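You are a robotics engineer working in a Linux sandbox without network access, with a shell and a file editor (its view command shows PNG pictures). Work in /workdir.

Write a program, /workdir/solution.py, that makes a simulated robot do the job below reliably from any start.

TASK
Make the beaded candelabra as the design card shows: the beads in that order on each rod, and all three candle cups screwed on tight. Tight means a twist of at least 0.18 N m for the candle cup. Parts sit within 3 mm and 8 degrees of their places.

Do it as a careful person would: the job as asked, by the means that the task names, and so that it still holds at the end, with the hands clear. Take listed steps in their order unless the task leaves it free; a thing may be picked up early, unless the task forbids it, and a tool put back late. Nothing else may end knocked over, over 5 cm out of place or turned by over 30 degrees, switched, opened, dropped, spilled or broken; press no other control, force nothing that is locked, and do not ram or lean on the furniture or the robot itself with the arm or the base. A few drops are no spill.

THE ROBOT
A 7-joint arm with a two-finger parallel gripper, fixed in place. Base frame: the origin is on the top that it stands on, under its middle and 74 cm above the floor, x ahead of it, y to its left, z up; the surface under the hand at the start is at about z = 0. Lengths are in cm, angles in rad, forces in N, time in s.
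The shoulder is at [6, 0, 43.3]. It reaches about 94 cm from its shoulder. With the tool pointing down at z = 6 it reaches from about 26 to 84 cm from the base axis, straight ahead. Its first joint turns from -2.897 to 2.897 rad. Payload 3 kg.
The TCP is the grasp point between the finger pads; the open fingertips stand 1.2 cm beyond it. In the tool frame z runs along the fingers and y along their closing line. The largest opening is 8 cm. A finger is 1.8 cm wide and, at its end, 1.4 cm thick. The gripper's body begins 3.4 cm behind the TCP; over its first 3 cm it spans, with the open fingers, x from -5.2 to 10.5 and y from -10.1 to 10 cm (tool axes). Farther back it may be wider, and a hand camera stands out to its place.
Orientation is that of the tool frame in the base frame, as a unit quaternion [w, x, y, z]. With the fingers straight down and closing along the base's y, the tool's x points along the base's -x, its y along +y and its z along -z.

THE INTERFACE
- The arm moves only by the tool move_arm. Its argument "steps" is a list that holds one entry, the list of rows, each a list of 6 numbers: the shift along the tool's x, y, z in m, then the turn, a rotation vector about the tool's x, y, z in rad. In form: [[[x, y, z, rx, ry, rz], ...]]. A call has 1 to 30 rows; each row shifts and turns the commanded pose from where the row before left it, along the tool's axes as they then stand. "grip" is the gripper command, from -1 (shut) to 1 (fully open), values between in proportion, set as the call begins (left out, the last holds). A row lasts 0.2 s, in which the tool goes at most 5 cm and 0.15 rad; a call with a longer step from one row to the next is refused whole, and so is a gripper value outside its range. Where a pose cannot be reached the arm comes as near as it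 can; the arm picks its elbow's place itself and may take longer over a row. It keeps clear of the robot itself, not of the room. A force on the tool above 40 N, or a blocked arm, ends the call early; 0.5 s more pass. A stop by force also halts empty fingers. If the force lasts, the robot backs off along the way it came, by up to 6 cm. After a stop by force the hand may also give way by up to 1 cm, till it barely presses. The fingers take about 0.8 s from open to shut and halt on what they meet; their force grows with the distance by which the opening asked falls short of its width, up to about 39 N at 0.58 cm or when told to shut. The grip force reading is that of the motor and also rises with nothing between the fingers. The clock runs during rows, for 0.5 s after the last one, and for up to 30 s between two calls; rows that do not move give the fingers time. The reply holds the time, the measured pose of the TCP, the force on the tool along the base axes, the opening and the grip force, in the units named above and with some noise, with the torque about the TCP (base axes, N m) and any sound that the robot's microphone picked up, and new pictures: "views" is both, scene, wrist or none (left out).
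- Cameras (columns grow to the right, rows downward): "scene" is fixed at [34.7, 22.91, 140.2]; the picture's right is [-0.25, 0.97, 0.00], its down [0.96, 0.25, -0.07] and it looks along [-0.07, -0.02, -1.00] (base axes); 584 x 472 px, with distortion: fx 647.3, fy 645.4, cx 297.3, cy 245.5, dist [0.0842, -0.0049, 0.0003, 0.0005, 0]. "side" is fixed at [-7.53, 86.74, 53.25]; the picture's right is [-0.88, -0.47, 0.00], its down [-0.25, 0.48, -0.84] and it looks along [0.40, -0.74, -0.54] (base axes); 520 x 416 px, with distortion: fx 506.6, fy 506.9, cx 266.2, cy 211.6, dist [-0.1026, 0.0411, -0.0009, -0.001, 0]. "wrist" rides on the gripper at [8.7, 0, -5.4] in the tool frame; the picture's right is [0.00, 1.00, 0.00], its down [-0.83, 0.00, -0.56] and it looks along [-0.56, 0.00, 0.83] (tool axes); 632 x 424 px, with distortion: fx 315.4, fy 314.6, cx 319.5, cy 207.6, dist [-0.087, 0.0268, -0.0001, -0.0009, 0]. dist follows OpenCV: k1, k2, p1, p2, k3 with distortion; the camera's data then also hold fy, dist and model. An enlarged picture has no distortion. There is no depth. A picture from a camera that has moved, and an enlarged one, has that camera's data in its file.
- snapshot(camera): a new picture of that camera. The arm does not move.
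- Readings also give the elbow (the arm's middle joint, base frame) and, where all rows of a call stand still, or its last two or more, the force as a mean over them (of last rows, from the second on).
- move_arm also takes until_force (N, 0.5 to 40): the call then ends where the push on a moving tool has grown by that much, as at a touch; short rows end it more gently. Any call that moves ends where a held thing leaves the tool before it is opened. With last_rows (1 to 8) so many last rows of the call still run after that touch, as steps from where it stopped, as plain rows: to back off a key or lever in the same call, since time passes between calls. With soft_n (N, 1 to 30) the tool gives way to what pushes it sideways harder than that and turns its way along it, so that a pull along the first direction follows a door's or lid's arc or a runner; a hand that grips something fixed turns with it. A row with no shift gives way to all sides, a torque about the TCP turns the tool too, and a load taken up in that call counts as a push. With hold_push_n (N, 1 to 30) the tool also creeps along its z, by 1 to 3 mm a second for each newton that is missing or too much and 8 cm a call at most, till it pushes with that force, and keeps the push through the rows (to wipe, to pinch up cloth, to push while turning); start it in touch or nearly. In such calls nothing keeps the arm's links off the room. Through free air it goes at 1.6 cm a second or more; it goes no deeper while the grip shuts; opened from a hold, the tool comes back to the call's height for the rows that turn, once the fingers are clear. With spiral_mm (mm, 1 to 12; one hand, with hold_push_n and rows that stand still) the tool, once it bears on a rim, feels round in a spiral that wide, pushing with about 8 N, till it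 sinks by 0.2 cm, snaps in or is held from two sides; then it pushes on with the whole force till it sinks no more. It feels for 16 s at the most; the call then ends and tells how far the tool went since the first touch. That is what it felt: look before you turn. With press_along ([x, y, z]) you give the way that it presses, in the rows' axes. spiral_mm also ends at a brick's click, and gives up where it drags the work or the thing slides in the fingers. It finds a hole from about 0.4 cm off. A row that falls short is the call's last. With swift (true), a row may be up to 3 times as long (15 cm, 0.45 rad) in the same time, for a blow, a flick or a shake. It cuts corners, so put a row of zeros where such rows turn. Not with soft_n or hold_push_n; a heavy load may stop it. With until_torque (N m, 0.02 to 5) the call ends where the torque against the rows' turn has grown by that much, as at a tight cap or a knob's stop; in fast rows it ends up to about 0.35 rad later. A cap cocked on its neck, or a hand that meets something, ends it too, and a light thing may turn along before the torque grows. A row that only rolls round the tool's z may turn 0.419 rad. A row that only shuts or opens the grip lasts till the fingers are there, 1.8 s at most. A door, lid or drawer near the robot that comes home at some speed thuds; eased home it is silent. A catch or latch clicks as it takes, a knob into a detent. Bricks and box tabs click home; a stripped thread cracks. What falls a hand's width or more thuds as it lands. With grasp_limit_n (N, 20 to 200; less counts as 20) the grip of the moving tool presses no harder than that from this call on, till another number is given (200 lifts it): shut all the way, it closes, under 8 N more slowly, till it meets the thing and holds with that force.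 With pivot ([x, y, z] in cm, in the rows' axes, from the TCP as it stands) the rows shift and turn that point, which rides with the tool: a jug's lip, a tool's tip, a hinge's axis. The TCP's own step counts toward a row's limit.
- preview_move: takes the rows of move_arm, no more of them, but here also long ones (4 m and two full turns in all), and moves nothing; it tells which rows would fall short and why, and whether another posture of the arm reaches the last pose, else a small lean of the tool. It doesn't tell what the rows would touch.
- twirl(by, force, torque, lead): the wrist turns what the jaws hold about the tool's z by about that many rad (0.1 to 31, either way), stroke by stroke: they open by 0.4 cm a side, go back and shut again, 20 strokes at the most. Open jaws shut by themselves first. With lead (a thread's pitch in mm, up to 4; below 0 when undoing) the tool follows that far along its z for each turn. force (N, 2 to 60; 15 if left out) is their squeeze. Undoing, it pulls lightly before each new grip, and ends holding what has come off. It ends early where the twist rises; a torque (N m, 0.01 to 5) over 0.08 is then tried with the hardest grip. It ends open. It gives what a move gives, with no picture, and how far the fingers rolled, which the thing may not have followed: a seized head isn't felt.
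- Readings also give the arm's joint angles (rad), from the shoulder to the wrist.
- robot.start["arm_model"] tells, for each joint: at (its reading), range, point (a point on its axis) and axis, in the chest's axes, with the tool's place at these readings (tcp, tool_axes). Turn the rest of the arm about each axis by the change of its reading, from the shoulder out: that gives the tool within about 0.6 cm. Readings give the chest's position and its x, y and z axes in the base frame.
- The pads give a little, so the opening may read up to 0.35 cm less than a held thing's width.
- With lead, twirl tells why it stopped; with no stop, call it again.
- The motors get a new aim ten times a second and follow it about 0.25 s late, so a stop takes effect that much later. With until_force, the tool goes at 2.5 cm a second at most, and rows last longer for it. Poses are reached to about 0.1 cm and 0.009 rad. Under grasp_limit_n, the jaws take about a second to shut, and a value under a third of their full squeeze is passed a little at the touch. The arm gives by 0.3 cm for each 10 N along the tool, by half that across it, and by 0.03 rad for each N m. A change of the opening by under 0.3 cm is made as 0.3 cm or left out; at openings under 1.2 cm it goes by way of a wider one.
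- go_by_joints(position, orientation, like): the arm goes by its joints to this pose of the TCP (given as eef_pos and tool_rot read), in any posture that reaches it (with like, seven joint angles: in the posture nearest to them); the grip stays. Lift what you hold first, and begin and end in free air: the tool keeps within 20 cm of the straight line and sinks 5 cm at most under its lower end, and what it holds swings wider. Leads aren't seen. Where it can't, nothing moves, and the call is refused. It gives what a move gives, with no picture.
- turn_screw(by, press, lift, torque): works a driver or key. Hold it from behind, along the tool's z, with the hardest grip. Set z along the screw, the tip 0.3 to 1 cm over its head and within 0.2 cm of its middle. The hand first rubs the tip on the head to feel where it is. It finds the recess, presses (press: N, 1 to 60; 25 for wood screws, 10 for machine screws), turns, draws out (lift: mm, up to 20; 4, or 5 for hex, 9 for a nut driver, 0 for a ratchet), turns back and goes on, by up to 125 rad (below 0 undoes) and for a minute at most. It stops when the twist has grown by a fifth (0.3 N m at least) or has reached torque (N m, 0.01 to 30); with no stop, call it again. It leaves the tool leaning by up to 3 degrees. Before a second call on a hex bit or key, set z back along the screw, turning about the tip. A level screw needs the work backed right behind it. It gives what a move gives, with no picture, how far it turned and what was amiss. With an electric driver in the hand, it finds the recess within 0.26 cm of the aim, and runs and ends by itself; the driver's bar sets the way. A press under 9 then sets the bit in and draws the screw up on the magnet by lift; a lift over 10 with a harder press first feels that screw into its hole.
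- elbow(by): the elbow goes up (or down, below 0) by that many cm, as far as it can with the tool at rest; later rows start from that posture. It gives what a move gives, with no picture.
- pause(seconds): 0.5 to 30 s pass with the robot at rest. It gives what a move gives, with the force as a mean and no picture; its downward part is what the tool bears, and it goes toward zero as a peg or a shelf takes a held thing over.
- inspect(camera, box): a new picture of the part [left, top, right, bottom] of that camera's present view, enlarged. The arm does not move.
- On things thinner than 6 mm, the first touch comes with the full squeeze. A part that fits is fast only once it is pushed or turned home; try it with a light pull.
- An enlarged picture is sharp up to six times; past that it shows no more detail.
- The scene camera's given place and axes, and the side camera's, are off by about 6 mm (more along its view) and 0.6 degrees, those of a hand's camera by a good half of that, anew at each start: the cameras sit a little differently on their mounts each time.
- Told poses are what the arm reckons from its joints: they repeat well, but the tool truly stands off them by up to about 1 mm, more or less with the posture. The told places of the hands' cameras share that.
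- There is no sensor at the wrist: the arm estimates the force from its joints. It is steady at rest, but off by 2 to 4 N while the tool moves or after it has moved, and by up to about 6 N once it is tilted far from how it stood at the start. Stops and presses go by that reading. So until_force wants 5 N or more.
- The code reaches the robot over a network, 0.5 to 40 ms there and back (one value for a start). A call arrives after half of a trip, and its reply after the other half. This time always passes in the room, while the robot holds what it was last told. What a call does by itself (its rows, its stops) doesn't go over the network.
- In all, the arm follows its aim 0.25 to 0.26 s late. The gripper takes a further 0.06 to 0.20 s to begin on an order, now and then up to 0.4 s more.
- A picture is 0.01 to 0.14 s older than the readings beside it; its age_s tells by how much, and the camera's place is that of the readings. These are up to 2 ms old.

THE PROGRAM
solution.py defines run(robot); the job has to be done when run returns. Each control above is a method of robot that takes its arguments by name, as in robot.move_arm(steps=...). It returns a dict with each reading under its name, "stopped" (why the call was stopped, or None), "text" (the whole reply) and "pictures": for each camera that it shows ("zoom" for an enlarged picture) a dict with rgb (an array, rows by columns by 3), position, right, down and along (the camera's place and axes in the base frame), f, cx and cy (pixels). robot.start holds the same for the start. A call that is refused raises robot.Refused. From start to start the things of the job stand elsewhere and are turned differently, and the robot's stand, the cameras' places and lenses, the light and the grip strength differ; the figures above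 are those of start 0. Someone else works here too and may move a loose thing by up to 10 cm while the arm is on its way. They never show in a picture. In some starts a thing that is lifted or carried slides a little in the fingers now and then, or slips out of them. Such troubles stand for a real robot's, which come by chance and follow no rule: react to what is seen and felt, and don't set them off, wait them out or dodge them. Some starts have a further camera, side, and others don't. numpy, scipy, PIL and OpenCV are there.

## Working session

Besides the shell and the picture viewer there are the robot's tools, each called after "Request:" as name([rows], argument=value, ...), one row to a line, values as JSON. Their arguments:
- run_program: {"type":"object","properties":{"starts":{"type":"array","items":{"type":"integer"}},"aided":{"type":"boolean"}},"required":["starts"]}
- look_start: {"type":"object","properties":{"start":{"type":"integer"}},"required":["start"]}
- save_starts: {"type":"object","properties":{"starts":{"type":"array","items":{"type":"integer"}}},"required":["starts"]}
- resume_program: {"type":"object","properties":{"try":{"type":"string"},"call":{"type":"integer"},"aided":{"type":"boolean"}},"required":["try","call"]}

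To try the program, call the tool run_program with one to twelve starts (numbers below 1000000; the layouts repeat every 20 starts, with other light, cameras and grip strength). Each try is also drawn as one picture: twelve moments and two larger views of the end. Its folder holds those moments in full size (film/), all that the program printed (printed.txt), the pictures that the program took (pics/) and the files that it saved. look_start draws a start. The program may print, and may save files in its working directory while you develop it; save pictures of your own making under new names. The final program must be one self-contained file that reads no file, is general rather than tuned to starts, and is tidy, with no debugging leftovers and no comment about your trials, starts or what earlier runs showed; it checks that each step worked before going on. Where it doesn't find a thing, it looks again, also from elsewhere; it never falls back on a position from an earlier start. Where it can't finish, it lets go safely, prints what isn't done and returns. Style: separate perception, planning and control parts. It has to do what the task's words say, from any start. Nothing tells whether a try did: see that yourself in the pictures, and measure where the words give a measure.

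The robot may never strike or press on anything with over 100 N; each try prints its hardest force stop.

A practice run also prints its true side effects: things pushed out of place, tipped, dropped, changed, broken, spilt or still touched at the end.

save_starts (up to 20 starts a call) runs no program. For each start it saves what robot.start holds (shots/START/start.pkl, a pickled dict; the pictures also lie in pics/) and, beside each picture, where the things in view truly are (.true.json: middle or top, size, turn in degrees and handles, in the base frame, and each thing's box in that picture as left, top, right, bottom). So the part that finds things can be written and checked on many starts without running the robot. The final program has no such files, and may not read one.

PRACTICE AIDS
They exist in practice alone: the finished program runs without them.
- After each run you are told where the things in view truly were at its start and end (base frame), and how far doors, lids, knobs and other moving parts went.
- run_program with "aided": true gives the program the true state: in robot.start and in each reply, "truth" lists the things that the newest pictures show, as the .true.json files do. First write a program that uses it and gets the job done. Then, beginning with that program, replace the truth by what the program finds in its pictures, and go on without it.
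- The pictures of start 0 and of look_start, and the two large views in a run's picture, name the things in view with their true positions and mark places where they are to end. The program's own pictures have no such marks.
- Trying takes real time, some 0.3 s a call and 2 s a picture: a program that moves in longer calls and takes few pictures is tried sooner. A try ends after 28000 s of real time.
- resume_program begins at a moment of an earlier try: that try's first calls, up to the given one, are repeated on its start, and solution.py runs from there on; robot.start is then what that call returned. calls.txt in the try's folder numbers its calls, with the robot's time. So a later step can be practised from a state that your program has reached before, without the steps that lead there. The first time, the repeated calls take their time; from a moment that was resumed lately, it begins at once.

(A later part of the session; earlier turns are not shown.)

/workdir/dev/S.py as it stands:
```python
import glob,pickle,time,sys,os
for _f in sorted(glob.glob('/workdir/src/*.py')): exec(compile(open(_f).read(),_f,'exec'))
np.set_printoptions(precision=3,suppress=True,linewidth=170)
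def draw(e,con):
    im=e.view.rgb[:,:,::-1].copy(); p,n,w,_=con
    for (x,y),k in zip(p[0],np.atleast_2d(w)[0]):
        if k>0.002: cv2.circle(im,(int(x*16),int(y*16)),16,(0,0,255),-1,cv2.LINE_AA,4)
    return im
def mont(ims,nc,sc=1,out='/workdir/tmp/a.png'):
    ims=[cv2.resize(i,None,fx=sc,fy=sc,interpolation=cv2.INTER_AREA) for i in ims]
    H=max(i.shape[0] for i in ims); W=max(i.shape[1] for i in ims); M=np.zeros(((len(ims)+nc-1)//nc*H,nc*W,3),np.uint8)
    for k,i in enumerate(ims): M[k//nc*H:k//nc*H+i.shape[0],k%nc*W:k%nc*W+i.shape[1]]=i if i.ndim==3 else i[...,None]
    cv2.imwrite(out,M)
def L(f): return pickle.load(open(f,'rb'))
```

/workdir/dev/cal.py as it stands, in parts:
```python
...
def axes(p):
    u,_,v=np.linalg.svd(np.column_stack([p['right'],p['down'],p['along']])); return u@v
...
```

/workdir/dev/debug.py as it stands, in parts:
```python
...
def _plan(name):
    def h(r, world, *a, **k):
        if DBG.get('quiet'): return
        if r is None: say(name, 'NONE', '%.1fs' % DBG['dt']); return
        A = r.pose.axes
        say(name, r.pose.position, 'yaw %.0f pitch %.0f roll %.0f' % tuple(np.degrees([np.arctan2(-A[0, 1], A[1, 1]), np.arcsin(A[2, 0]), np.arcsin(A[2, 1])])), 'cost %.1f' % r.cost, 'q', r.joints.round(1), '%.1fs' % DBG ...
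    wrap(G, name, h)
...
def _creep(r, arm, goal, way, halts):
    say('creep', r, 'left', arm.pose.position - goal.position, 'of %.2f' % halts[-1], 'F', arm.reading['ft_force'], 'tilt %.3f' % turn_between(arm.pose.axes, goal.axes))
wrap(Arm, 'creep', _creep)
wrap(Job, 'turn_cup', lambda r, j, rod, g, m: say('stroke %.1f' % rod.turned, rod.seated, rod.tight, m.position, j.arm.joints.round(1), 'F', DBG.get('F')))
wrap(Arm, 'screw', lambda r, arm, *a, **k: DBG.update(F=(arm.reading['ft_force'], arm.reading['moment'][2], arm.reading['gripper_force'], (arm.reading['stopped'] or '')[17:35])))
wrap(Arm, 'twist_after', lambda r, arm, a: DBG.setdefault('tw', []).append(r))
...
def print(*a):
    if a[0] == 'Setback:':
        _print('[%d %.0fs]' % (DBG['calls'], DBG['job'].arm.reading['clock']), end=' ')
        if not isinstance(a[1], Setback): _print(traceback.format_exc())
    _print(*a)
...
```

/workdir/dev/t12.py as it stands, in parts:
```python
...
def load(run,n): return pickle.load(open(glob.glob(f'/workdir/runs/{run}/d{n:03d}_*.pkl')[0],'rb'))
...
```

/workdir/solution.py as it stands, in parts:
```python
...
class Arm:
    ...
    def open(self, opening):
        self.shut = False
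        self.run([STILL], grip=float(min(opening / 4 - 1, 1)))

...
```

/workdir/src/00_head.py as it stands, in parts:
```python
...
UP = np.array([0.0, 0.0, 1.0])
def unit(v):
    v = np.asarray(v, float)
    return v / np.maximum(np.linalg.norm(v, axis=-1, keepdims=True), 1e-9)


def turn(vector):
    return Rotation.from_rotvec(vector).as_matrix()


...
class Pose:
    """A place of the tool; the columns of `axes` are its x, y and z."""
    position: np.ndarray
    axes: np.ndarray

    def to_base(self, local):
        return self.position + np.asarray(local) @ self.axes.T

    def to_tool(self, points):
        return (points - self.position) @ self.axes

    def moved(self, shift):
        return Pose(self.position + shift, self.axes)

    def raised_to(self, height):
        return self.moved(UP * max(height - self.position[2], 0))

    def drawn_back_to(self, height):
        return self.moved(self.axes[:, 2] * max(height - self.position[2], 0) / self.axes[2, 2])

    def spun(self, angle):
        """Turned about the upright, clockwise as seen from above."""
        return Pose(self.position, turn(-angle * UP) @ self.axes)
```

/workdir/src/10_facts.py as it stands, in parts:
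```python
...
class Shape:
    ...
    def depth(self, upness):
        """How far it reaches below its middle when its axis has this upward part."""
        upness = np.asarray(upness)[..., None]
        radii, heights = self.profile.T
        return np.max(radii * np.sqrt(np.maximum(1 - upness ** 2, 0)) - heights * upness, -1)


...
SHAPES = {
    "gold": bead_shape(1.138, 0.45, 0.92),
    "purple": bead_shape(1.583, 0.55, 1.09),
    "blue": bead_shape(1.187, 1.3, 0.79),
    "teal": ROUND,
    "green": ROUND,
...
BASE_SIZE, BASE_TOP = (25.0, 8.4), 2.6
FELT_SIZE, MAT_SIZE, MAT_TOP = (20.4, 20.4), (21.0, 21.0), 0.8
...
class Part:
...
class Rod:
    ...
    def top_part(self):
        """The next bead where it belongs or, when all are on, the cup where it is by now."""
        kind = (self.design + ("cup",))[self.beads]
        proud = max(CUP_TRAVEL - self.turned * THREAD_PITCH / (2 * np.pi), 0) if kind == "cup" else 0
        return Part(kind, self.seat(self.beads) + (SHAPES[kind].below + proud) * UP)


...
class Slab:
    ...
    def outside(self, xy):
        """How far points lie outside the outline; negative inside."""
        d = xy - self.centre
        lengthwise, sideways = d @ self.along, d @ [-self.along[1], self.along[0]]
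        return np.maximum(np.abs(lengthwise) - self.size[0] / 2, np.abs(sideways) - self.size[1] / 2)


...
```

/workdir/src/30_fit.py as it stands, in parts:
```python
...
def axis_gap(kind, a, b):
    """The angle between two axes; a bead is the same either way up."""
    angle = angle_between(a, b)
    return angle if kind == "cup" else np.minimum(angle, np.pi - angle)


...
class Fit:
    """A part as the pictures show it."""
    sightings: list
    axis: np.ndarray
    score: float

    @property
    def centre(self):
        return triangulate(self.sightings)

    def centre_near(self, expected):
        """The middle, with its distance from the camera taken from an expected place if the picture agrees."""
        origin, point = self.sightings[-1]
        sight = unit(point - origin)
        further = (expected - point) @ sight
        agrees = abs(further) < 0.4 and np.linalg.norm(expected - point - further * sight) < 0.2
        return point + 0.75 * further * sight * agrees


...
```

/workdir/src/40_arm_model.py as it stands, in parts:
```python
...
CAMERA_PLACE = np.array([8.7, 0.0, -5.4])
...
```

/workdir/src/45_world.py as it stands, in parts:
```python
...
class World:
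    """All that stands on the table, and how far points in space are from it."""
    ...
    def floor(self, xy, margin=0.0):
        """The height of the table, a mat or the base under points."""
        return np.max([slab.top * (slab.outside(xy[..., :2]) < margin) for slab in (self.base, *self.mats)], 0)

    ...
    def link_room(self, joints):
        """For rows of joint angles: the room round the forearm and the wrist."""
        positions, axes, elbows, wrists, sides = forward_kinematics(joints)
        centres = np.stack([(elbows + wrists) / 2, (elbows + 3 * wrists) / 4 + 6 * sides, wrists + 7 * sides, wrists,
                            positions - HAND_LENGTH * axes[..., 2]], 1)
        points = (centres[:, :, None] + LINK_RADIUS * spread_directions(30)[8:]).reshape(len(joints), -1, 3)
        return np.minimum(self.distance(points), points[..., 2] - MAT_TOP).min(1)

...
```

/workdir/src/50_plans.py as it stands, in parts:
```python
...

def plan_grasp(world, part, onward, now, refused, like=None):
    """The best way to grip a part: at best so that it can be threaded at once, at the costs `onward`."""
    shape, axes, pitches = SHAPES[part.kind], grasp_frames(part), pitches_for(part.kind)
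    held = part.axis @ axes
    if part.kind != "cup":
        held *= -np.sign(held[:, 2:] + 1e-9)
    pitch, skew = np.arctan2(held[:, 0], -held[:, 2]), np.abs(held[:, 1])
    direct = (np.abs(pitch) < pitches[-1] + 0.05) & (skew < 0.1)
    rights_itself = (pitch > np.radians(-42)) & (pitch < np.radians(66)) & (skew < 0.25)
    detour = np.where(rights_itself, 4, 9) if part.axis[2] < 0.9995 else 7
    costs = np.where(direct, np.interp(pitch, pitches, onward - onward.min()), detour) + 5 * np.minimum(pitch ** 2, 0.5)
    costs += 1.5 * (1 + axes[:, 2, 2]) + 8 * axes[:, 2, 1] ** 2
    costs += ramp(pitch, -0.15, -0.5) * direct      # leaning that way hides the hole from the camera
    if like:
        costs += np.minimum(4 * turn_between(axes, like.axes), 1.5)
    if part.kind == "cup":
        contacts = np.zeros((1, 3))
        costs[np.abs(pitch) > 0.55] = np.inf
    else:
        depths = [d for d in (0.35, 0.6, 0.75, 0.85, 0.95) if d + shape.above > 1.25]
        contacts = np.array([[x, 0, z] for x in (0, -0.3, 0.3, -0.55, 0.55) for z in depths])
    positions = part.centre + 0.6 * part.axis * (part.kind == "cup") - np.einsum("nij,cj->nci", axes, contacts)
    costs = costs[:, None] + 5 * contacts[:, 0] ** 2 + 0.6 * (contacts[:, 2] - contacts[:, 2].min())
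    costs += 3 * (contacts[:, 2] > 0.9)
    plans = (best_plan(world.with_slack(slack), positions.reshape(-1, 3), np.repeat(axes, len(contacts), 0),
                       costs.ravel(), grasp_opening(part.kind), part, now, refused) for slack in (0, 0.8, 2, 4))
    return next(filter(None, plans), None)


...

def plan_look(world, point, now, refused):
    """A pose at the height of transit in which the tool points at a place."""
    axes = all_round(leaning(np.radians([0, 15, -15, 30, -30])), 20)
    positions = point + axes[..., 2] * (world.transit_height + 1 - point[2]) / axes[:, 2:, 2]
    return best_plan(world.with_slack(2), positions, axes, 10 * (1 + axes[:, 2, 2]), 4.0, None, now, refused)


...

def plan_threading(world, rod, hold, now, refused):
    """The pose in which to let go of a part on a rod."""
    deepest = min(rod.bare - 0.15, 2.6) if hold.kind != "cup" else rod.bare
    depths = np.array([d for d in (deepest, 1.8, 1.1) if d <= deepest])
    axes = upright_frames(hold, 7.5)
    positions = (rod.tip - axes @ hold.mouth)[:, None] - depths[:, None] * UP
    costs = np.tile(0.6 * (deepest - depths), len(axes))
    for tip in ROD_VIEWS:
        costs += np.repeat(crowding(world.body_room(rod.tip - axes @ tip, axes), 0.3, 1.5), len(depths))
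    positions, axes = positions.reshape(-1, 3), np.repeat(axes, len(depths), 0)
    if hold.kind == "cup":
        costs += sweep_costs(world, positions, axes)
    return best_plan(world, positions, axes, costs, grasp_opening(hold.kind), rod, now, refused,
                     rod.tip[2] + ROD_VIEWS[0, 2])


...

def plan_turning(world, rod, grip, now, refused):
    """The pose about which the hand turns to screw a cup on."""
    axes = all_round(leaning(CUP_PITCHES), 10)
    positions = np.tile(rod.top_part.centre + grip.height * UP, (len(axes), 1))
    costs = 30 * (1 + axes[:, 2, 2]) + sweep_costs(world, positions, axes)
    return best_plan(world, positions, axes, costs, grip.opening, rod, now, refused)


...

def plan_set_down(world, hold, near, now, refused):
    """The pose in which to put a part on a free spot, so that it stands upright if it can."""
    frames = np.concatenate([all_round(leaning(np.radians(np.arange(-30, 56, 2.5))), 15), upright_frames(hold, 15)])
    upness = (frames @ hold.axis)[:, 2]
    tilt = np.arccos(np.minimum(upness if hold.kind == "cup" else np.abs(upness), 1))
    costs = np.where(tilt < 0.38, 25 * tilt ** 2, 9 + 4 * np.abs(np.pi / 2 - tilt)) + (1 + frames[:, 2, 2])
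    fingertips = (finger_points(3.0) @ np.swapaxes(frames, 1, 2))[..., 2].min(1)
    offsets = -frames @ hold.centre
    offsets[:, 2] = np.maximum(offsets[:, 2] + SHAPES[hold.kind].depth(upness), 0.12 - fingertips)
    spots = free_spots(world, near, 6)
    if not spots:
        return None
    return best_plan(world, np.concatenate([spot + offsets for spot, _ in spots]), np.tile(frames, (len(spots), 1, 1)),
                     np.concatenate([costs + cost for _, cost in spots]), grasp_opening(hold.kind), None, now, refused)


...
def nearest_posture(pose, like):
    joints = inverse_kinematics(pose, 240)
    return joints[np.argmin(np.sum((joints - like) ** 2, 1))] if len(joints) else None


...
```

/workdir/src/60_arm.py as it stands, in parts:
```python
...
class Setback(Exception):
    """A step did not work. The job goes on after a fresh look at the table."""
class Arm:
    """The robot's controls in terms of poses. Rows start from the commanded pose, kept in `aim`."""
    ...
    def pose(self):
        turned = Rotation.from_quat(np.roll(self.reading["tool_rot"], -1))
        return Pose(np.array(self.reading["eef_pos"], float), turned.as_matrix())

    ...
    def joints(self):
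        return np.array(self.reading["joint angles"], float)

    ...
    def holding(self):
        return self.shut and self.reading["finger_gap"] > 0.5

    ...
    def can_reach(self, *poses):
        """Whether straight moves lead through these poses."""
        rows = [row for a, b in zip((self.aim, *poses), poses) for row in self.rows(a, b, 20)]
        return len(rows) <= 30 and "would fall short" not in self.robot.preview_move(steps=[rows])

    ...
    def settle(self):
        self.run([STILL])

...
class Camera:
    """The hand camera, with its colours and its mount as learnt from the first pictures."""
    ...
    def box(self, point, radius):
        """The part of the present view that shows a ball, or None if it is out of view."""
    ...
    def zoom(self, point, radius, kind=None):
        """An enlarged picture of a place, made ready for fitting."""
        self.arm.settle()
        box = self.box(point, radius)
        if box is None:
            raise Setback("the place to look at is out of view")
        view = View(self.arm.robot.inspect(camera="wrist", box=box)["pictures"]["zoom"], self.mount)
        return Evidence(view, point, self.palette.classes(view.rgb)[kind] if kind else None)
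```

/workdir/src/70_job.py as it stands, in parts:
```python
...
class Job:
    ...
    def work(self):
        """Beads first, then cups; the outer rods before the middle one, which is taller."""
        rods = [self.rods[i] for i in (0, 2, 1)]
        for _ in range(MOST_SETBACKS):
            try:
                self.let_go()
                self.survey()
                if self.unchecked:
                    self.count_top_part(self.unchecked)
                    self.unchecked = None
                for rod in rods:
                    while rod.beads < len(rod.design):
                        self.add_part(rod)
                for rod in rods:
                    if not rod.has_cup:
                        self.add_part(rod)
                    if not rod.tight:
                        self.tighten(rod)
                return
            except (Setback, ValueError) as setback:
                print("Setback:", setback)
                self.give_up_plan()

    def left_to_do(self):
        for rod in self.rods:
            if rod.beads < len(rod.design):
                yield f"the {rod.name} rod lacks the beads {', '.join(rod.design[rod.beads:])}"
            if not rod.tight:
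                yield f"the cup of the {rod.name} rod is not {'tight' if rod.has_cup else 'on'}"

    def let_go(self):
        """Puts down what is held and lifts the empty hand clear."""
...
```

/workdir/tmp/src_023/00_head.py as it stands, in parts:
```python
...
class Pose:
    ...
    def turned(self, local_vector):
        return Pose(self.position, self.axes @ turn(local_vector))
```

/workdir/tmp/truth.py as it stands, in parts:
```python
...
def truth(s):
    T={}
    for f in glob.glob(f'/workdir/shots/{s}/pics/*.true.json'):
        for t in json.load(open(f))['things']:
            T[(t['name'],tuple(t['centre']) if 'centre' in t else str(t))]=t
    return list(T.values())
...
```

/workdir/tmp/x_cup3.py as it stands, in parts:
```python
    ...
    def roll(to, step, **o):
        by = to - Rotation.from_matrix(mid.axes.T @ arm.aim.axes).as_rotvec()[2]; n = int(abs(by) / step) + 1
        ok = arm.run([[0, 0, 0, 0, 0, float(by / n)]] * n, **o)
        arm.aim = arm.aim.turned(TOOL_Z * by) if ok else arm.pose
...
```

```bash
cd /workdir && sed -n 955,965p solution.py >/dev/null; cat tmp/truth.py | head -40; ls shots | head -30; ls shots/2; ls shots/2/pics; python3 -c "
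import json,glob
f=glob.glob('shots/2/pics/*scene*true*')[0]; d=json.load(open(f)); print(json.dumps(d)[:1500])"; ls runs | tail -12; tail -5 runs/023_start28/printed.txt | cut -c1-200; awk 'length>120' solution.py
```

```text
import json,glob
def truth(s):
    T={}
    for f in glob.glob(f'/workdir/shots/{s}/pics/*.true.json'):
        for t in json.load(open(f))['things']:
            T[(t['name'],tuple(t['centre']) if 'centre' in t else str(t))]=t
    return list(T.values())
if __name__=='__main__':
  for s in range(20):
    T=truth(s)
    from collections import Counter
    print(s,dict(Counter(t['name'] for t in T)))
    for t in T:
        if 'bead' not in t['name'] or (t['tilt']>1 and t['tilt']<179): print('    ',{k:v for k,v in t.items() if k!='box'})
0
1
10
11
12
13
14
15
16
17
18
19
2
3
4
5
6
7
8
9
pics
start.pkl
000_scene.json
000_scene.png
000_scene.true.json
000_side.json
000_side.png
000_side.true.json
000_wrist.json
000_wrist.png
000_wrist.true.json
{"time_s": 0.0, "things": [{"name": "candelabra base", "centre": [30.8, -3.6, 7.5], "size": [25.0, 8.4, 15.1], "yaw": -14.0, "tilt": 0, "foot_top_z": [0.0, 15.1], "box": [251, 231, 365, 303]}, {"name": "spacer bead", "centre": [53.2, 13.4, 1.3], "size": [2.3, 2.3, 0.9], "yaw": -72.0, "tilt": 0, "foot_top_z": [0.8, 1.7], "box": [409, 205, 419, 214]}, {"name": "round bead", "centre": [49.2, 19.5, 2.1], "size": [3.0, 3.0, 2.5], "yaw": 82.0, "tilt": 0, "foot_top_z": [0.8, 3.3], "box": [394, 175, 407, 188]}, {"name": "barrel bead", "centre": [57.4, 18.1, 2.1], "size": [2.4, 2.4, 2.6], "yaw": 122.0, "tilt": 0, "foot_top_z": [0.8, 3.4], "box": [429, 187, 441, 198]}, {"name": "spacer bead", "centre": [41.4, 12.6, 1.3], "size": [2.3, 2.3, 0.9], "yaw": 162.0, "tilt": 0, "foot_top_z": [0.8, 1.7], "box": [358, 201, 368, 211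]}, {"name": "spacer bead", "centre": [6.3, -21.7, 1.3], "size": [2.3, 2.3, 0.9], "yaw": -39.0, "tilt": 0, "foot_top_z": [0.8, 1.7], "box": [178, 326, 189, 337]}, {"name": "round bead", "centre": [1.0, -41.9, 1.3], "size": [3.0, 3.0, 2.5], "yaw": 46.0, "tilt": 0, "foot_top_z": [0.0, 2.5], "box": [129, 419, 145, 436]}, {"name": "barrel bead", "centre": [11.6, -17.3, 2.1], "size": [2.4, 2.4, 2.6], "yaw": -68.0, "tilt": 0, "foot_top_z": [0.8, 3.4], "box": [206, 309, 218, 320]}, {"name": "spacer bead", "centre": [22.1, -31.1, 1.3], "size": [2.3, 2.3, 0.9], "yaw": -75.0, "tilt": 0, "foot_top_z": [0.8, 1.7], "box": [244, 381, 254, 393]}, {"name": "spacer bead", "centre": [-0
021_start5
022_start5
023_start20
023_start21
023_start22
023_start24
023_start26
023_start28
023_start29
023_start35
024_start18
024_start8
[3242 3163s] !! move_arm [40.58, 1.97, 19.68] [-1.2, 0.9, -1.4] 3.44 ['hardest press of base, trunk or arm so far: 44 N']
[3243 3165s] !! move_arm [40.49, 2.0, 22.08] [-2.2, 0.4, -0.7] 3.44 ['hardest press of base, trunk or arm so far: 44 N']
[3244 3166s] !! move_arm [40.49, 1.95, 31.97] [-1.2, 0.5, -0.4] 3.44 ['hardest press of base, trunk or arm so far: 44 N']
The candelabra is complete.
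                                                                                                                                                                                                        
    return np.concatenate([np.linspace(a, b, int(np.abs(b - a).max() / step) + 2)[1:] for a, b in zip(stops, stops[1:])])
```

```bash
cd /workdir && cat > dev/mock.py <<'E'
"""Kinematic stand-in for the robot with perfect perception: exercises control flow and planners."""
from S import *
import S, traceback
sys.path.insert(0,'/workdir/tmp')
from truth import truth
class Mock:
    class Refused(Exception): pass
    def __init__(s, lay):
        s.w = L(f'/workdir/tmp/w{lay}.pkl'); s.lay = lay
        s.start = dict(L(f'/workdir/shots/{lay}/start.pkl'))
        s.pose = Arm(s).pose; s.q = np.array(s.start['joint angles']); s.gap = 8.; s.held = None; s.t = 0; s.n = 0
        s.things = []
        T = [t for t in truth(lay) if 'bead' in t['name'] or 'cup' in t['name']]
        rng = np.random.default_rng(lay)
        for p in s.w['parts']:
            t = min(T, key=lambda t: np.linalg.norm(np.array(t['centre'][:2]) - p.centre[:2])); c = p.centre.copy(); ax = UP.copy()
            if np.linalg.norm(np.array(t['centre'][:2]) - p.centre[:2]) < 1.2 and 1 < t['tilt'] < 179:
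                tl = np.radians(min(t['tilt'], 180 - t['tilt'])); a = rng.uniform(0, 6.28)
                for m in s.w['mats']:
                    if abs(m.outside(c[:2])) < 2.5:
                        g = np.array([m.outside(c[:2] + e * .01) - m.outside(c[:2]) for e in np.eye(2)]); a = np.arctan2(g[1], g[0])
                ax = np.array([np.sin(tl) * np.cos(a), np.sin(tl) * np.sin(a), np.cos(tl)])
                if p.kind != 'cup': c[2] = t['centre'][2]
            s.things.append(Part(p.kind, c, 1, ax))
        s.tips = [r.tip.copy() for r in s.w['rods']]; s.stack = [[] for _ in range(3)]; s.turned = [0, 0, 0]; s.mz = 0; s.minroom = 9
    def reading(s, stopped=None):
        s.n += 1
        return {'eef_pos': s.pose.position.tolist(), 'tool_rot': np.roll(Rotation.from_matrix(s.pose.axes).as_quat(), 1).tolist(), 'joint angles': s.q.tolist(), 'finger_gap': s.gap,
                'stopped': stopped, 'moment': [0, 0, s.mz], 'ft_force': [0, 0, 0], 'clock': s.t, 'gripper_force': 0, 'text': ''}
    def carry(s):
        if s.held: t, c, a = s.held; t.centre = s.pose.to_base(c); t.axis = s.pose.axes @ a
    def step(s, pose, q, row):
        pose = Pose(pose.to_base(100 * np.array(row[:3])), pose.axes @ turn(row[3:]))
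        return pose, nearest_posture(pose, q)
    def preview_move(s, steps):
        s.n += 1; p, q = s.pose, s.q
        for r in steps[0]:
            p, q = s.step(p, q, r)
            if q is None: return {'text': 'x', 'would fall short': 1}
        return {'text': 'ok'}
    def move_arm(s, steps, grip=None, until_torque=None, **k):
        if len(steps[0]) > 30: raise s.Refused('rows')
        for r in steps[0]:
            if np.linalg.norm(r[:3]) > .05 or np.linalg.norm(r[3:]) > .15: print('REFUSED', r); raise s.Refused('long')
        if grip is not None:
            assert -1 <= grip <= 1
            if grip == -1:
                t = min(s.things, key=lambda t: np.linalg.norm(t.centre - s.pose.position))
                if np.linalg.norm(t.centre - s.pose.position) < 1.4:
                    s.held = (t, s.pose.to_tool(t.centre), t.axis @ s.pose.axes); s.gap = 2 * SHAPES[t.kind].radius
                else: s.gap = 0
            else:
                s.gap = (grip + 1) * 4; s.mz = 0
                if s.held:
                    t = s.held[0]; s.held = None; tilt = np.degrees(axis_gap(t.kind, t.axis, UP))
                    for i, tip in enumerate(s.tips):
                        if np.linalg.norm((t.centre - tip)[:2]) < .6:
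                            if t not in s.stack[i]:
                                t.centre = np.append(tip[:2], BASE_TOP + sum(2 * SHAPES[x.kind].above for x in s.stack[i]) + SHAPES[t.kind].below + .4 * (t.kind == 'cup')); s.stack[i].append(t)
                            t.axis = UP; break
                    else:
                        print('   put down, tilt %.0f' % tilt)
                        t.axis = UP if tilt < 25 else unit(t.axis * [1, 1, 0]); t.centre[2] = JOB.world.floor(t.centre) + SHAPES[t.kind].depth(t.axis[2])
        for r in steps[0]:
            p, q = s.step(s.pose, s.q, r); s.t += .2
            if q is None: print('   UNREACHABLE', p.position); return s.reading('out of reach')
            if s.held and s.held[0].kind == 'cup':
                for i in range(3):
                    if s.held[0] in s.stack[i]:
                        s.turned[i] += -Rotation.from_matrix(p.axes @ s.pose.axes.T).as_rotvec()[2]; s.mz = max(s.turned[i] - 25.3, 0) * .65
            s.pose, s.q = p, q; s.carry()
            if until_torque and s.mz > until_torque: return s.reading('the torque grew')
        s.t += .5
        return s.reading()
    def go_by_joints(s, position, orientation, like):
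        p = Pose(np.array(position), Rotation.from_quat(np.roll(orientation, -1)).as_matrix()); q = nearest_posture(p, np.array(like))
        if q is None: print('   REFUSED joints', p.position); raise s.Refused('no')
        s.pose, s.q = p, q; s.carry(); s.t += 2
        return s.reading()
    def snapshot(s, camera):
        p = dict(s.start['pictures']['wrist']); P0 = Arm(s).pose
        p['position'] = s.pose.to_base(P0.to_tool(np.array(p['position'])))
        for k in ('right', 'down', 'along'): p[k] = s.pose.axes @ (np.array(p[k]) @ P0.axes)
        return {'pictures': {'wrist': p}}
def interpret(j, pics):
    w = M.w
    for r, t in zip(j.rods, M.tips): r.tip[:] = t
    parts = [Part(t.kind, np.append(t.centre[:2], 0)) for t in M.things if not any(t in st for st in M.stack)]
    W = World(w['base'], [replace(m, size=MAT_SIZE) for m in w['mats']], w['card'], w['clutter'], parts, j.rods)
    for p in parts: p.centre[2] = W.floor(p.centre) + SHAPES[p.kind].below
    return W
def zoom(c, point, radius, kind=None):
    c.arm.settle()
    if c.box(point, radius) is None: raise Setback('the place to look at is out of view')
    return c.arm.pose.to_base(CAMERA_PLACE)
def mfit(kind, ev, guess, axes, span, likely=None):
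    t = min((t for t in M.things if t.kind == kind), key=lambda t: np.linalg.norm(t.centre - guess))
    return Fit([(e, t.centre.copy()) for e in ev], t.axis.copy(), 1.5 if np.linalg.norm(t.centre - guess) < 1.6 else 0)
S.Job.interpret = interpret; S.Camera.zoom = zoom; S.fit_part = mfit
S.fit_rod = lambda e, rod, span: ((e, M.tips[JOB.rods.index(rod)].copy()), 1)
def wrap(name):
    f = getattr(S, name)
    def g(*a, **k):
        t = time.process_time(); r = f(*a, **k)
        if not Q[0]:
            if r is None: print('  ', name, 'NONE')
            elif V or r.cost > 8:
                A = r.pose.axes; print('  ', name, r.pose.position.round(1), 'yaw %.0f pitch %.0f roll %.0f' % tuple(np.degrees([np.arctan2(-A[0, 1], A[1, 1]), np.arcsin(A[2, 0]), np.arcsin(A[2, 1])])), 'cost %.1f' % r.cost, r.joints.round(1), '%.1fs' % (time.process_time() - t))
        return r
    setattr(S, name, g)
Q = [0]; V = os.environ.get('V')
for n in ('plan_grasp', 'plan_threading', 'plan_set_down', 'plan_look', 'plan_turning'): wrap(n)
_o = S.onward_costs
def onward(w, rod, *a):
    Q[0] = 1; t = time.process_time(); r = _o(w, rod, *a); Q[0] = 0
    if V or r.min() > 5: print('fetch', rod.name, rod.top_part.kind, r.round(1), '%.1fs' % (time.process_time() - t))
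    return r
S.onward_costs = onward
_print = print
def pr(*a):
    if a[0] == 'Setback:' and not isinstance(a[1], Setback): _print(traceback.format_exc())
    _print(*a, flush=True)
S.print = pr
if __name__ == '__main__':
  for lay in map(int, sys.argv[1:]):
    print('=== layout', lay, flush=True); t0 = time.process_time()
    M = Mock(lay); JOB = Job(M); JOB.work(); JOB.let_go()
    print(lay, 'left', list(JOB.left_to_do()), 'calls', M.n, 'sim %.0f' % M.t, 'cpu %.0f' % (time.process_time() - t0), np.round(M.turned, 1), flush=True)
E
cd dev; export OMP_NUM_THREADS=1 OPENBLAS_NUM_THREADS=1; (V=1 timeout 500 python3 mock.py 2 > ../tmp/m2.txt 2>&1 &) ; timeout 500 python3 mock.py 4 > ../tmp/m4.txt 2>&1; sleep 20; head -c 6000 ../tmp/m2.txt; tail -3 ../tmp/m2.txt; cat ../tmp/m4.txt | head -50
```

```text
=== layout 2
fetch first outer gold [0.4 1.  1.1 0.8 0.8 0.6 0.9 0.5 0.5] 0.1s
   plan_grasp [41.5 12.8  2.1] yaw 90 pitch 0 roll 0 cost 1.1 [ 0.5  0.1 -0.1  2.8  0.   0.3 -1.2] 0.0s
   plan_grasp [41.5 12.8  2.1] yaw 90 pitch 0 roll 0 cost 0.9 [ 0.5  0.1 -0.1  2.8  0.   0.3 -1.2] 0.0s
   plan_grasp [41.5 12.7  2.1] yaw 90 pitch 0 roll 0 cost 1.0 [ 0.5  0.1 -0.1  2.8  0.   0.3 -1.2] 0.0s
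   plan_threading [39.  -5.6  9.1] yaw 180 pitch 0 roll 0 cost 0.8 [-0.2 -0.   0.   2.9  0.   0.2 -3.3] 0.0s
   plan_threading [39.  -5.6  9.1] yaw 180 pitch 0 roll 0 cost 0.8 [-0.2 -0.   0.   2.9  0.   0.2 -3.3] 0.0s
fetch first outer teal [0.4 0.5 0.5 0.6 0.3 0.5 0.8 0.3 0.3] 0.1s
   plan_grasp [49.2 19.8  2.4] yaw -5 pitch 0 roll 0 cost 0.3 [ 0.4  0.3  0.   2.5 -0.   0.4  0.5] 0.0s
   plan_grasp [49.2 19.7  2.4] yaw -5 pitch 0 roll 0 cost 0.1 [ 0.4  0.3  0.   2.5 -0.   0.4  0.5] 0.0s
   plan_grasp [49.2 19.8  2.4] yaw -5 pitch 0 roll 0 cost 0.1 [ 0.4  0.3  0.   2.5 -0.   0.4  0.5] 0.0s
   plan_threading [39.  -5.6  9.4] yaw 22 pitch 0 roll 0 cost 0.3 [-0.3 -0.   0.1  2.9  0.   0.2 -0.6] 0.0s
   plan_threading [39.  -5.6  9.4] yaw 22 pitch 0 roll 0 cost 0.3 [-0.3 -0.   0.1  2.9  0.   0.2 -0.6] 0.0s
fetch first outer blue [0.4 0.5 0.6 0.5 0.2 0.4 0.6 0.2 0.2] 0.1s
   plan_grasp [45.8  8.   2.4] yaw -30 pitch 0 roll 0 cost 0.2 [ 0.2  0.1  0.   2.7 -0.   0.3  0.7] 0.0s
   plan_grasp [45.8  8.   2.5] yaw -30 pitch 0 roll 0 cost 0.1 [ 0.2  0.1  0.   2.7 -0.   0.3  0.7] 0.0s
   plan_grasp [45.8  8.   2.4] yaw -30 pitch 0 roll 0 cost 0.1 [ 0.2  0.1  0.   2.7 -0.   0.3  0.7] 0.0s
   plan_threading [39.  -5.6  9.4] yaw 22 pitch 0 roll 0 cost 0.2 [-0.3 -0.   0.1  2.9  0.   0.2 -0.6] 0.0s
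   plan_threading [39.  -5.6  9.4] yaw 22 pitch 0 roll 0 cost 0.2 [-0.3 -0.   0.1  2.9  0.   0.2 -0.6] 0.0s
fetch first outer gold [0.6 0.5 0.4 0.5 0.2 0.4 0.6 0.2 0.2] 0.1s
   plan_grasp [53.2 13.5  2.1] yaw 20 pitch 0 roll 0 cost 0.6 [ 0.3  0.3 -0.   2.4  0.   0.4 -0.1] 0.0s
   plan_grasp [53.2 13.5  2.1] yaw 20 pitch 0 roll 0 cost 0.5 [ 0.3  0.3 -0.   2.4  0.   0.4 -0.1] 0.0s
   plan_grasp [53.2 13.5  2.1] yaw 20 pitch 0 roll 0 cost 0.6 [ 0.3  0.3 -0.   2.4  0.   0.4 -0.1] 0.0s
   plan_threading [39.  -5.6 10.1] yaw 22 pitch 0 roll 0 cost 0.2 [-0.3 -0.   0.1  2.9  0.   0.2 -0.6] 0.0s
   plan_threading [39.  -5.6 10.1] yaw 22 pitch 0 roll 0 cost 0.2 [-0.3 -0.   0.1  2.9  0.   0.2 -0.6] 0.0s
fetch second outer gold [25.   6.   1.8  3.  25.  25.   5.9  6.5 25. ] 0.2s
   plan_grasp [  6.3 -21.4   2.2] yaw 80 pitch -10 roll 0 cost 5.6 [-2.5  0.3  1.   2.7  2.6 -0.5  0.8] 0.0s
   plan_grasp [  6.3 -21.4   2.2] yaw 80 pitch -10 roll 0 cost 5.7 [-2.5  0.3  1.   2.7  2.6 -0.5  0.8] 0.0s
   UNREACHABLE [  6.318 -21.362  25.552]
Setback: the hand was stopped on its way: out of reach
fetch second outer gold [25.   6.2  2.   3.2 25.  25.   5.8  6.5 25. ] 0.3s
   plan_grasp [ 13.7 -23.7   2.2] yaw 140 pitch -10 roll 0 cost 4.9 [-1.7  0.3  0.6  2.6  2.7 -0.5  0.1] 0.1s
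   plan_grasp [ 13.7 -23.7   2.2] yaw 140 pitch -10 roll 0 cost 4.5 [-1.7  0.3  0.6  2.6  2.7 -0.5  0.1] 0.0s
   plan_grasp [ 13.7 -23.7   2.2] yaw 140 pitch -10 roll 0 cost 4.6 [-1.7  0.3  0.6  2.6  2.7 -0.5  0.1] 0.0s
   plan_threading [22.1 -1.7  9.2] yaw -158 pitch -10 roll 0 cost 1.8 [-0.7  0.2  0.9  2.8  2.7 -0.4  0.2] 0.0s
   plan_threading [22.1 -1.7  9.2] yaw -158 pitch -10 roll 0 cost 1.8 [-0.7  0.2  0.9  2.8  2.7 -0.4  0.2] 0.0s
fetch second outer teal [ 6.2  5.6  1.9  2.8 25.  25.   5.9  5.9  5.8] 0.3s
   plan_grasp [  1.6 -42.4   1.8] yaw 135 pitch -25 roll 0 cost 12.3 [-2.2  0.3  0.6  2.4 -0.6  0.9 -3.5] 2.3s
   plan_grasp [  1.6 -42.4   1.8] yaw 135 pitch -25 roll 0 cost 11.9 [-2.2  0.3  0.6  2.4 -0.6  0.9 -3.5] 2.1s
   plan_grasp [  1.6 -42.4   1.8] yaw 135 pitch -25 roll 0 cost 12.0 [-2.2  0.3  0.6  2.4 -0.6  0.9 -3.5] 2.0s
   plan_threading NONE
   plan_set_down [  8.  -49.8   1.9] yaw 90 pitch -20 roll 0 cost 1.5 [-1.7  0.4  0.1  2.1 -0.   0.9 -3.1] 0.1s
   put down, tilt 5
   plan_grasp [  8.  -49.1   1.6] yaw 110 pitch -10 roll 0 cost 1.4 [-1.8  0.3  0.3  2.3 -0.2  0.7 -3.3] 0.0s
   plan_grasp [  8.  -49.1   1.6] yaw 110 pitch -10 roll 0 cost 1.4 [-1.8  0.3  0.3  2.3 -0.2  0.7 -3.3] 0.0s
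   plan_grasp [  8.  -49.1   1.6] yaw 110 pitch -10 roll 0 cost 1.4 [-1.8  0.3  0.3  2.3 -0.2  0.7 -3.3] 0.0s
   plan_threading [22.5 -1.5  9.4] yaw -158 pitch -10 roll 0 cost 2.1 [-0.8  0.2  0.9  2.8  2.7 -0.4  0.2] 0.0s
   plan_threading [22.5 -1.5  9.4] yaw -158 pitch -10 roll 0 cost 2.1 [-0.8  0.2  0.9  2.8  2.7 -0.4  0.2] 0.0s
   UNREACHABLE [24.813 -3.792 31.306]
Setback: the hand was stopped on its way: out of reach
   plan_set_down [48.   9.   2.4] yaw -45 pitch -7 roll 0 cost 1.4 [ 0.5  0.2 -0.3  2.7 -0.3  0.3  1.3] 0.1s
   put down, tilt 2
   plan_look [24.5  2.  20.1] yaw -120 pitch -15 roll 0 cost 3.5 [-0.   0.2  0.5  2.8  2.7 -0.5 -0.1] 0.1s
fetch second outer teal [ 6.8  5.6  1.9  3.4 25.  25.   5.9  5.9  5.8] 0.2s
   plan_grasp [48.   9.   2.4] yaw -40 pitch -10 roll 0 cost 1.5 [ 0.5  0.2 -0.3  2.7 -0.4  0.2  1.3] 0.1s
   plan_grasp [48.   9.   2.4] yaw -40 pitch -10 roll 0 cost 1.2 [ 0.5  0.2 -0.3  2.7 -0.4  0.2  1.3] 0.1s
   plan_grasp [48.   9.   2.4] yaw -40 pitch -10 roll 0 cost 1.3 [ 0.5  0.2 -0.3  2.7 -0.4  0.2  1.3] 0.1s
   plan_threading [22.5 -1.6  9.4] yaw 135 pitch -10 roll 0 cost 2.0 [ 0.4  0.1 -0.8  2.8 -2.7 -0.4 -0. ] 0.0s
   plan_threading [22.5 -1.6  9.4] yaw 135 pitch -10 roll 0 cost 2.0 [ 0.4  0.1 -0.8  2.8 -2.7 -0.4 -0. ] 0.0s
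fetch second outer blue [ 6.   5.4  1.6  3.1 25.  25.   5.7  6.2  5.8] 0.2s
   plan_grasp [ 11.5 -17.8   2.8] yaw 90 pitch -15 roll 0 cost 8.0 [-2.3  0.4  1.1  2.7  2.7 -0.5  0.8] 0.4s
   UNREACHABLE [22.505 -1.561 25.1  ]
   plan_grasp [ 11.5 -17.8   2.8] yaw 90 pitch -15 roll 0 cost 7.9 [-2.3  0.4  1.1  2.7  2.7 -0.5  0.8] 0.2s
   plan_grasp [ 11.5 -17.8   2.8] yaw 90 pitch -15 roll 0 cost 7.9 [-2.3  0.4  1.1  2.7  2.7 -0.5  0.8] 0.2s
   plan_threading [22.8 -1.9  9.8] yaw 135 pitch -15 roll -0 cost 2.1 [ 0.3  0.Setback: there is no way to grip the gold part
   UNREACHABLE [  4.948 -22.699  30.   ]
2 left ['the cup of the first outer rod is not on', 'the middle rod lacks the beads gold', 'the cup of the middle rod is not on', 'the cup of the second outer rod is not on'] calls 1622 sim 2081 cpu 95 [0 0 0]
=== layout 4
   plan_grasp [ 22.3 -24.8   1.6] yaw -95 pitch -20 roll 0 cost 9.9 [ 0.5  0.3 -1.   2.8  2.2 -0.1 -1. ] 1.1s
   plan_grasp [ 22.3 -24.8   1.8] yaw -95 pitch -20 roll -1 cost 10.7 [ 0.5  0.3 -1.   2.8  2.2 -0.1 -1. ] 1.1s
   plan_grasp [ 22.3 -24.8   1.8] yaw -95 pitch -20 roll -1 cost 10.7 [ 0.5  0.3 -1.   2.8  2.2 -0.1 -1. ] 1.2s
   plan_grasp [34.2 -3.3  1.6] yaw -90 pitch 35 roll 0 cost 8.2 [-0.8 -0.1  0.6  2.9  0.9  0.7  0.4] 0.5s
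   plan_grasp [21.1 55.1  2. ] yaw 44 pitch -25 roll 0 cost 12.7 [ 1.9  0.5 -0.6  2.4 -0.  -0.   0.7] 0.7s
   plan_grasp [21.1 55.1  2. ] yaw 44 pitch -25 roll 0 cost 12.5 [ 1.9  0.5 -0.6  2.4 -0.1 -0.   0.8] 0.7s
   plan_set_down [27.5 44.7  2.8] yaw 30 pitch -25 roll 0 cost 12.6 [ 2.   0.4 -0.8  2.6 -0.  -0.1  0.8] 0.1s
   put down, tilt 53
   plan_grasp NONE
Setback: there is no way to grip the green part
   plan_grasp NONE
Setback: there is no way to grip the green part
   plan_grasp NONE
Setback: there is no way to grip the green part
   plan_grasp NONE
Setback: there is no way to grip the green part
   plan_grasp NONE
Setback: there is no way to grip the green part
   plan_grasp NONE
Setback: there is no way to grip the green part
   plan_grasp NONE
Setback: there is no way to grip the green part
   plan_grasp NONE
Setback: there is no way to grip the green part
   plan_grasp NONE
Setback: there is no way to grip the green part
   plan_grasp NONE
Setback: there is no way to grip the green part
   plan_grasp NONE
Setback: there is no way to grip the green part
   plan_grasp NONE
Setback: there is no way to grip the green part
   plan_grasp NONE
Setback: there is no way to grip the green part
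   plan_grasp NONE
Setback: there is no way to grip the green part
   plan_grasp NONE
Setback: there is no way to grip the green part
```

```bash
cd /workdir && tail -c +6000 tmp/m2.txt | cut -c1-150 | awk '!/plan_grasp/ || !(seen[substr($0,1,32)]++)' | head -120; tail -3 tmp/m4.txt; python3 -c "
import sys; sys.path.insert(0,'tmp')
from truth import truth
for s in (2,4):
  for t in truth(s):
    if 'bead' not in t['name'] or 1<t['tilt']<179: print(s,{k:v for k,v in t.items() if k!='box'})
"
```

```text
.2 -0.7  2.8 -2.6 -0.5 -0.1] 0.0s
   plan_threading [22.8 -1.9  9.8] yaw 135 pitch -15 roll -0 cost 2.1 [ 0.3  0.2 -0.7  2.8 -2.6 -0.5 -0.1] 0.0s
fetch second outer gold [25.   5.4  1.6  3.1 25.  25.   5.7  6.2 25. ] 0.2s
   plan_grasp NONE
   plan_look [  4.9 -22.7  20.1] yaw -160 pitch -15 roll 0 cost 1.3 [-1.1  0.1 -0.   2.9  2.3 -0.3 -0.6] 0.0s
Setback: there is no way to grip the gold part
   UNREACHABLE [  4.948 -22.699  30.   ]
fetch second outer gold [25.   5.7  1.9  3.1 25.  25.   5.8  6.  25. ] 0.2s
   plan_grasp [ 22.4 -31.    2.2] yaw -0 pitch -10 roll 0 cost 3.8 [-1.2  0.   0.2  2.9  0.7  0.2 -1.7] 0.0s
   plan_threading [22.1 -1.7 10.1] yaw -158 pitch -10 roll 0 cost 2.0 [-0.7  0.2  0.9  2.8  2.7 -0.4  0.2] 0.0s
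   plan_threading [22.1 -1.7 10.1] yaw -158 pitch -10 roll 0 cost 2.0 [-0.7  0.2  0.9  2.8  2.7 -0.4  0.2] 0.0s
fetch middle gold [0.8 1.  1.5 1.9 2.2 1.9 1.6 0.5 0.4] 0.9s
   plan_grasp [  6.2 -21.8   2.1] yaw 85 pitch 0 roll 0 cost 4.2 [ 0.4 -0.3 -1.7  2.8  2.3 -0.4  1.2] 0.1s
   plan_grasp [  6.2 -21.7   2.1] yaw 85 pitch 0 roll 0 cost 4.1 [ 0.4 -0.3 -1.7  2.9  2.2 -0.4  1.2] 0.0s
   plan_threading [30.7 -3.5 13.8] yaw 142 pitch 0 roll 0 cost 2.3 [-1.5  0.2  1.5  2.7  2.6 -0.5  1.2] 0.2s
   plan_threading [30.7 -3.5 13.8] yaw 142 pitch 0 roll 0 cost 2.3 [-1.5  0.2  1.5  2.7  2.6 -0.5  1.2] 0.2s
fetch middle green [0.8 0.8 1.4 2.  2.1 1.9 1.6 0.5 0.5] 0.9s
   plan_grasp [45.4 16.4  2.6] yaw 30 pitch 20 roll 0 cost 1.7 [ 0.5  0.3 -0.   2.4 -0.   0.8 -0.1] 0.0s
   plan_threading [30.9 -3.5 14.3] yaw -0 pitch 20 roll 0 cost 0.3 [-0.2 -0.3  0.1  3.  -0.   0.8 -0.1] 0.0s
   plan_threading [30.9 -3.5 14.3] yaw -0 pitch 20 roll 0 cost 0.3 [-0.2 -0.3  0.1  3.  -0.   0.8 -0.1] 0.0s
fetch middle purple [0.9 0.9 1.5 2.  2.3 1.9 1.6 0.4 0.4] 0.9s
   plan_grasp [ 24.6 -26.1   2.2] yaw -30 pitch 10 roll 0 cost 2.4 [-1.1 -0.   0.1  2.9 -0.1  0.5 -0.3] 0.1s
   plan_threading [30.6 -3.6 13.9] yaw -158 pitch 10 roll -0 cost 1.4 [-0.9 -0.1  0.5  2.8 -2.6 -0.3 -1.3] 0.2s
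   plan_threading [30.6 -3.6 13.9] yaw -158 pitch 10 roll -0 cost 1.4 [-0.9 -0.1  0.5  2.8 -2.6 -0.3 -1.3] 0.2s
fetch middle blue [0.6 0.6 1.3 2.  2.2 1.7 1.2 0.4 0.5] 0.9s
   plan_grasp [57.5 18.3  2.4] yaw 75 pitch 10 roll 0 cost 2.5 [ 0.4  0.4 -0.   2.1 -0.2  0.7 -0.8] 0.1s
   plan_threading [30.7 -3.6 14.1] yaw -158 pitch 10 roll -0 cost 1.5 [-1.  -0.1  0.5  2.8 -2.6 -0.3 -1.3] 0.2s
   plan_threading [30.7 -3.6 14.1] yaw -158 pitch 10 roll -0 cost 1.5 [-1.  -0.1  0.5  2.8 -2.6 -0.3 -1.3] 0.2s
fetch middle purple [0.8 0.8 1.4 2.  2.2 1.7 1.3 0.4 0.4] 0.9s
   plan_grasp [ 16.6 -28.6   2.2] yaw 45 pitch 10 roll 0 cost 3.3 [-0.2  0.4 -1.1  2.5 -2.6 -0.4  0.6] 0.2s
   plan_threading [30.6 -3.6 13.9] yaw -150 pitch 10 roll 0 cost 1.4 [-1.  -0.1  0.5  2.8 -2.6 -0.3 -1.4] 0.2s
   plan_threading [30.6 -3.6 13.9] yaw -150 pitch 10 roll 0 cost 1.4 [-1.  -0.1  0.5  2.8 -2.6 -0.3 -1.4] 0.2s
fetch middle green [0.6 0.6 1.3 2.  2.2 1.7 1.2 0.4 0.5] 0.9s
   plan_grasp [52.9 23.   2.7] yaw 180 pitch 25 roll 0 cost 2.2 [ 1.1  0.4 -0.6  2.5  0.  -0.1 -2.5] 0.1s
   plan_threading [31.  -3.5 14.4] yaw -0 pitch 25 roll 0 cost 0.4 [-0.  -0.2 -0.1  2.9 -0.1  0.9 -0. ] 0.0s
   plan_threading [31.  -3.5 14.4] yaw -0 pitch 25 roll 0 cost 0.4 [-0.  -0.2 -0.1  2.9 -0.1  0.9 -0. ] 0.0s
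fetch middle gold [0.7 0.9 1.4 2.  2.2 1.8 1.4 0.3 0.3] 0.9s
   plan_look [  4.9 -22.7  20.1] yaw -160 pitch -15 roll 0 cost 1.2 [-1.1  0.1 -0.   2.9  2.3 -0.3 -0.6] 0.0s
Setback: there is no way to grip the gold part
   UNREACHABLE [  4.948 -22.699  30.   ]
fetch middle gold [1.  0.9 1.5 1.9 2.3 1.9 1.4 0.4 0.4] 0.9s
   plan_look [  4.9 -22.7  20.1] yaw -160 pitch -15 roll 0 cost 1.3 [-1.1  0.1 -0.   2.9  2.3 -0.3 -0.6] 0.0s
Setback: there is no way to grip the gold part
   UNREACHABLE [  4.948 -22.699  30.   ]
fetch middle gold [1.  0.9 1.5 1.9 2.3 1.9 1.4 0.4 0.4] 0.9s
   plan_look [  4.9 -22.7  20.1] yaw -160 pitch -15 roll 0 cost 1.3 [-1.1  0.1 -0.   2.9  2.3 -0.3 -0.6] 0.0s
Setback: there is no way to grip the gold part
   UNREACHABLE [  4.948 -22.699  30.   ]
fetch middle gold [1.  0.9 1.5 1.9 2.3 1.9 1.4 0.4 0.4] 1.0s
   plan_look [  4.9 -22.7  20.1] yaw -160 pitch -15 roll 0 cost 1.3 [-1.1  0.1 -0.   2.9  2.3 -0.3 -0.6] 0.0s
Setback: there is no way to grip the gold part
   UNREACHABLE [  4.948 -22.699  30.   ]
fetch middle gold [1.  0.9 1.5 1.9 2.3 1.9 1.4 0.4 0.4] 0.8s
   plan_look [  4.9 -22.7  20.1] yaw -160 pitch -15 roll 0 cost 1.3 [-1.1  0.1 -0.   2.9  2.3 -0.3 -0.6] 0.0s
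Setback: there is no way to grip the gold part
   UNREACHABLE [  4.948 -22.699  30.   ]
fetch middle gold [1.  0.9 1.5 1.9 2.3 1.9 1.4 0.4 0.4] 0.8s
   plan_look [  4.9 -22.7  20.1] yaw -160 pitch -15 roll 0 cost 1.3 [-1.1  0.1 -0.   2.9  2.3 -0.3 -0.6] 0.0s
Setback: there is no way to grip the gold part
   UNREACHABLE [  4.948 -22.699  30.   ]
fetch middle gold [1.  0.9 1.5 1.9 2.3 1.9 1.4 0.4 0.4] 0.8s
   plan_look [  4.9 -22.7  20.1] yaw -160 pitch -15 roll 0 cost 1.3 [-1.1  0.1 -0.   2.9  2.3 -0.3 -0.6] 0.0s
Setback: there is no way to grip the gold part
   UNREACHABLE [  4.948 -22.699  30.   ]
fetch middle gold [1.  0.9 1.5 1.9 2.3 1.9 1.4 0.4 0.4] 1.0s
   plan_look [  4.9 -22.7  20.1] yaw -160 pitch -15 roll 0 cost 1.3 [-1.1  0.1 -0.   2.9  2.3 -0.3 -0.6] 0.0s
Setback: there is no way to grip the gold part
   UNREACHABLE [  4.948 -22.699  30.   ]
fetch middle gold [1.  0.9 1.5 1.9 2.3 1.9 1.4 0.4 0.4] 0.9s
   plan_look [  4.9 -22.7  20.1] yaw -160 pitch -15 roll 0 cost 1.3 [-1.1  0.1 -0.   2.9  2.3 -0.3 -0.6] 0.0s
Setback: there is no way to grip the gold part
   UNREACHABLE [  4.948 -22.699  30.   ]
fetch middle gold [1.  0.9 1.5 1.9 2.3 1.9 1.4 0.4 0.4] 0.9s
   plan_look [  4.9 -22.7  20.1] yaw -160 pitch -15 roll 0 cost 1.3 [-1.1  0.1 -0.   2.9  2.3 -0.3 -0.6] 0.0s
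Setback: there is no way to grip the gold part
   UNREACHABLE [  4.948 -22.699  30.   ]
fetch middle gold [1.  0.9 1.5 1.9 2.3 1.9 1.4 0.4 0.4] 0.9s
   plan_look [  4.9 -22.7  20.1] yaw -160 pitch -15 roll 0 cost 1.3 [-1.1  0.1 -0.   2.9  2.3 -0.3 -0.6] 0.0s
Setback: there is no way to grip the gold part
   UNREACHABLE [  4.948 -22.699  30.   ]
fetch middle gold [1.  0.9 1.5 1.9 2.3 1.9 1.4 0.4 0.4] 0.9s
   plan_look [  4.9 -22.7  20.1] yaw -160 pitch -15 roll 0 cost 1.3 [-1.1  0.1 -0.   2.9  2.3 -0.3 -0.6] 0.0s
Setback: there is no way to grip the gold part
   UNREACHABLE [  4.948 -22.699  30.   ]
fetch middle gold [1.  0.9 1.5 1.9 2.3 1.9 1.4 0.4 0.4] 0.9s
   plan_look [  4.9 -22.7  20.1] yaw -160 pitch -15 roll 0 cost 1.3 [-1.1  0.1 -0.   2.9  2.3 -0.3 -0.6] 0.0s
Setback: there is no way to grip the gold part
   UNREACHABLE [  4.948 -22.699  30.   ]
2 left ['the cup of the first outer rod is not on', 'the middle rod lacks the beads gold', 'the cup of the middle rod is not on', 'the cup of the seco
Setback: there is no way to grip the green part
   plan_grasp NONE
Setback: there is no way to grip the green part
2 {'name': 'candelabra base', 'centre': [30.8, -3.6, 7.5], 'size': [25.0, 8.4, 15.1], 'yaw': -14.0, 'tilt': 0, 'foot_top_z': [0.0, 15.1]}
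4 {'name': 'candelabra base', 'centre': [35.6, 13.0, 7.5], 'size': [25.0, 8.4, 15.1], 'yaw': -93.0, 'tilt': 0, 'foot_top_z': [0.0, 15.1]}
4 {'name': 'round bead', 'centre': [22.3, -25.5, 1.4], 'size': [3.0, 3.0, 2.5], 'yaw': -75.0, 'tilt': 9, 'foot_top_z': [-0.2, 2.9]}
4 {'name': 'spacer bead', 'centre': [22.0, -12.0, 0.7], 'size': [2.3, 2.3, 0.9], 'yaw': 171.0, 'tilt': 19, 'foot_top_z': [-0.1, 1.6]}
4 {'name': 'round bead', 'centre': [21.4, 55.4, 1.5], 'size': [3.0, 3.0, 2.5], 'yaw': -64.0, 'tilt': 127, 'foot_top_z': [-0.9, 3.9]}
4 {'name': 'disc bead', 'centre': [34.2, -3.2, 1.1], 'size': [3.2, 3.2, 1.1], 'yaw': 15.0, 'tilt': 27, 'foot_top_z': [-0.3, 2.5]}
```

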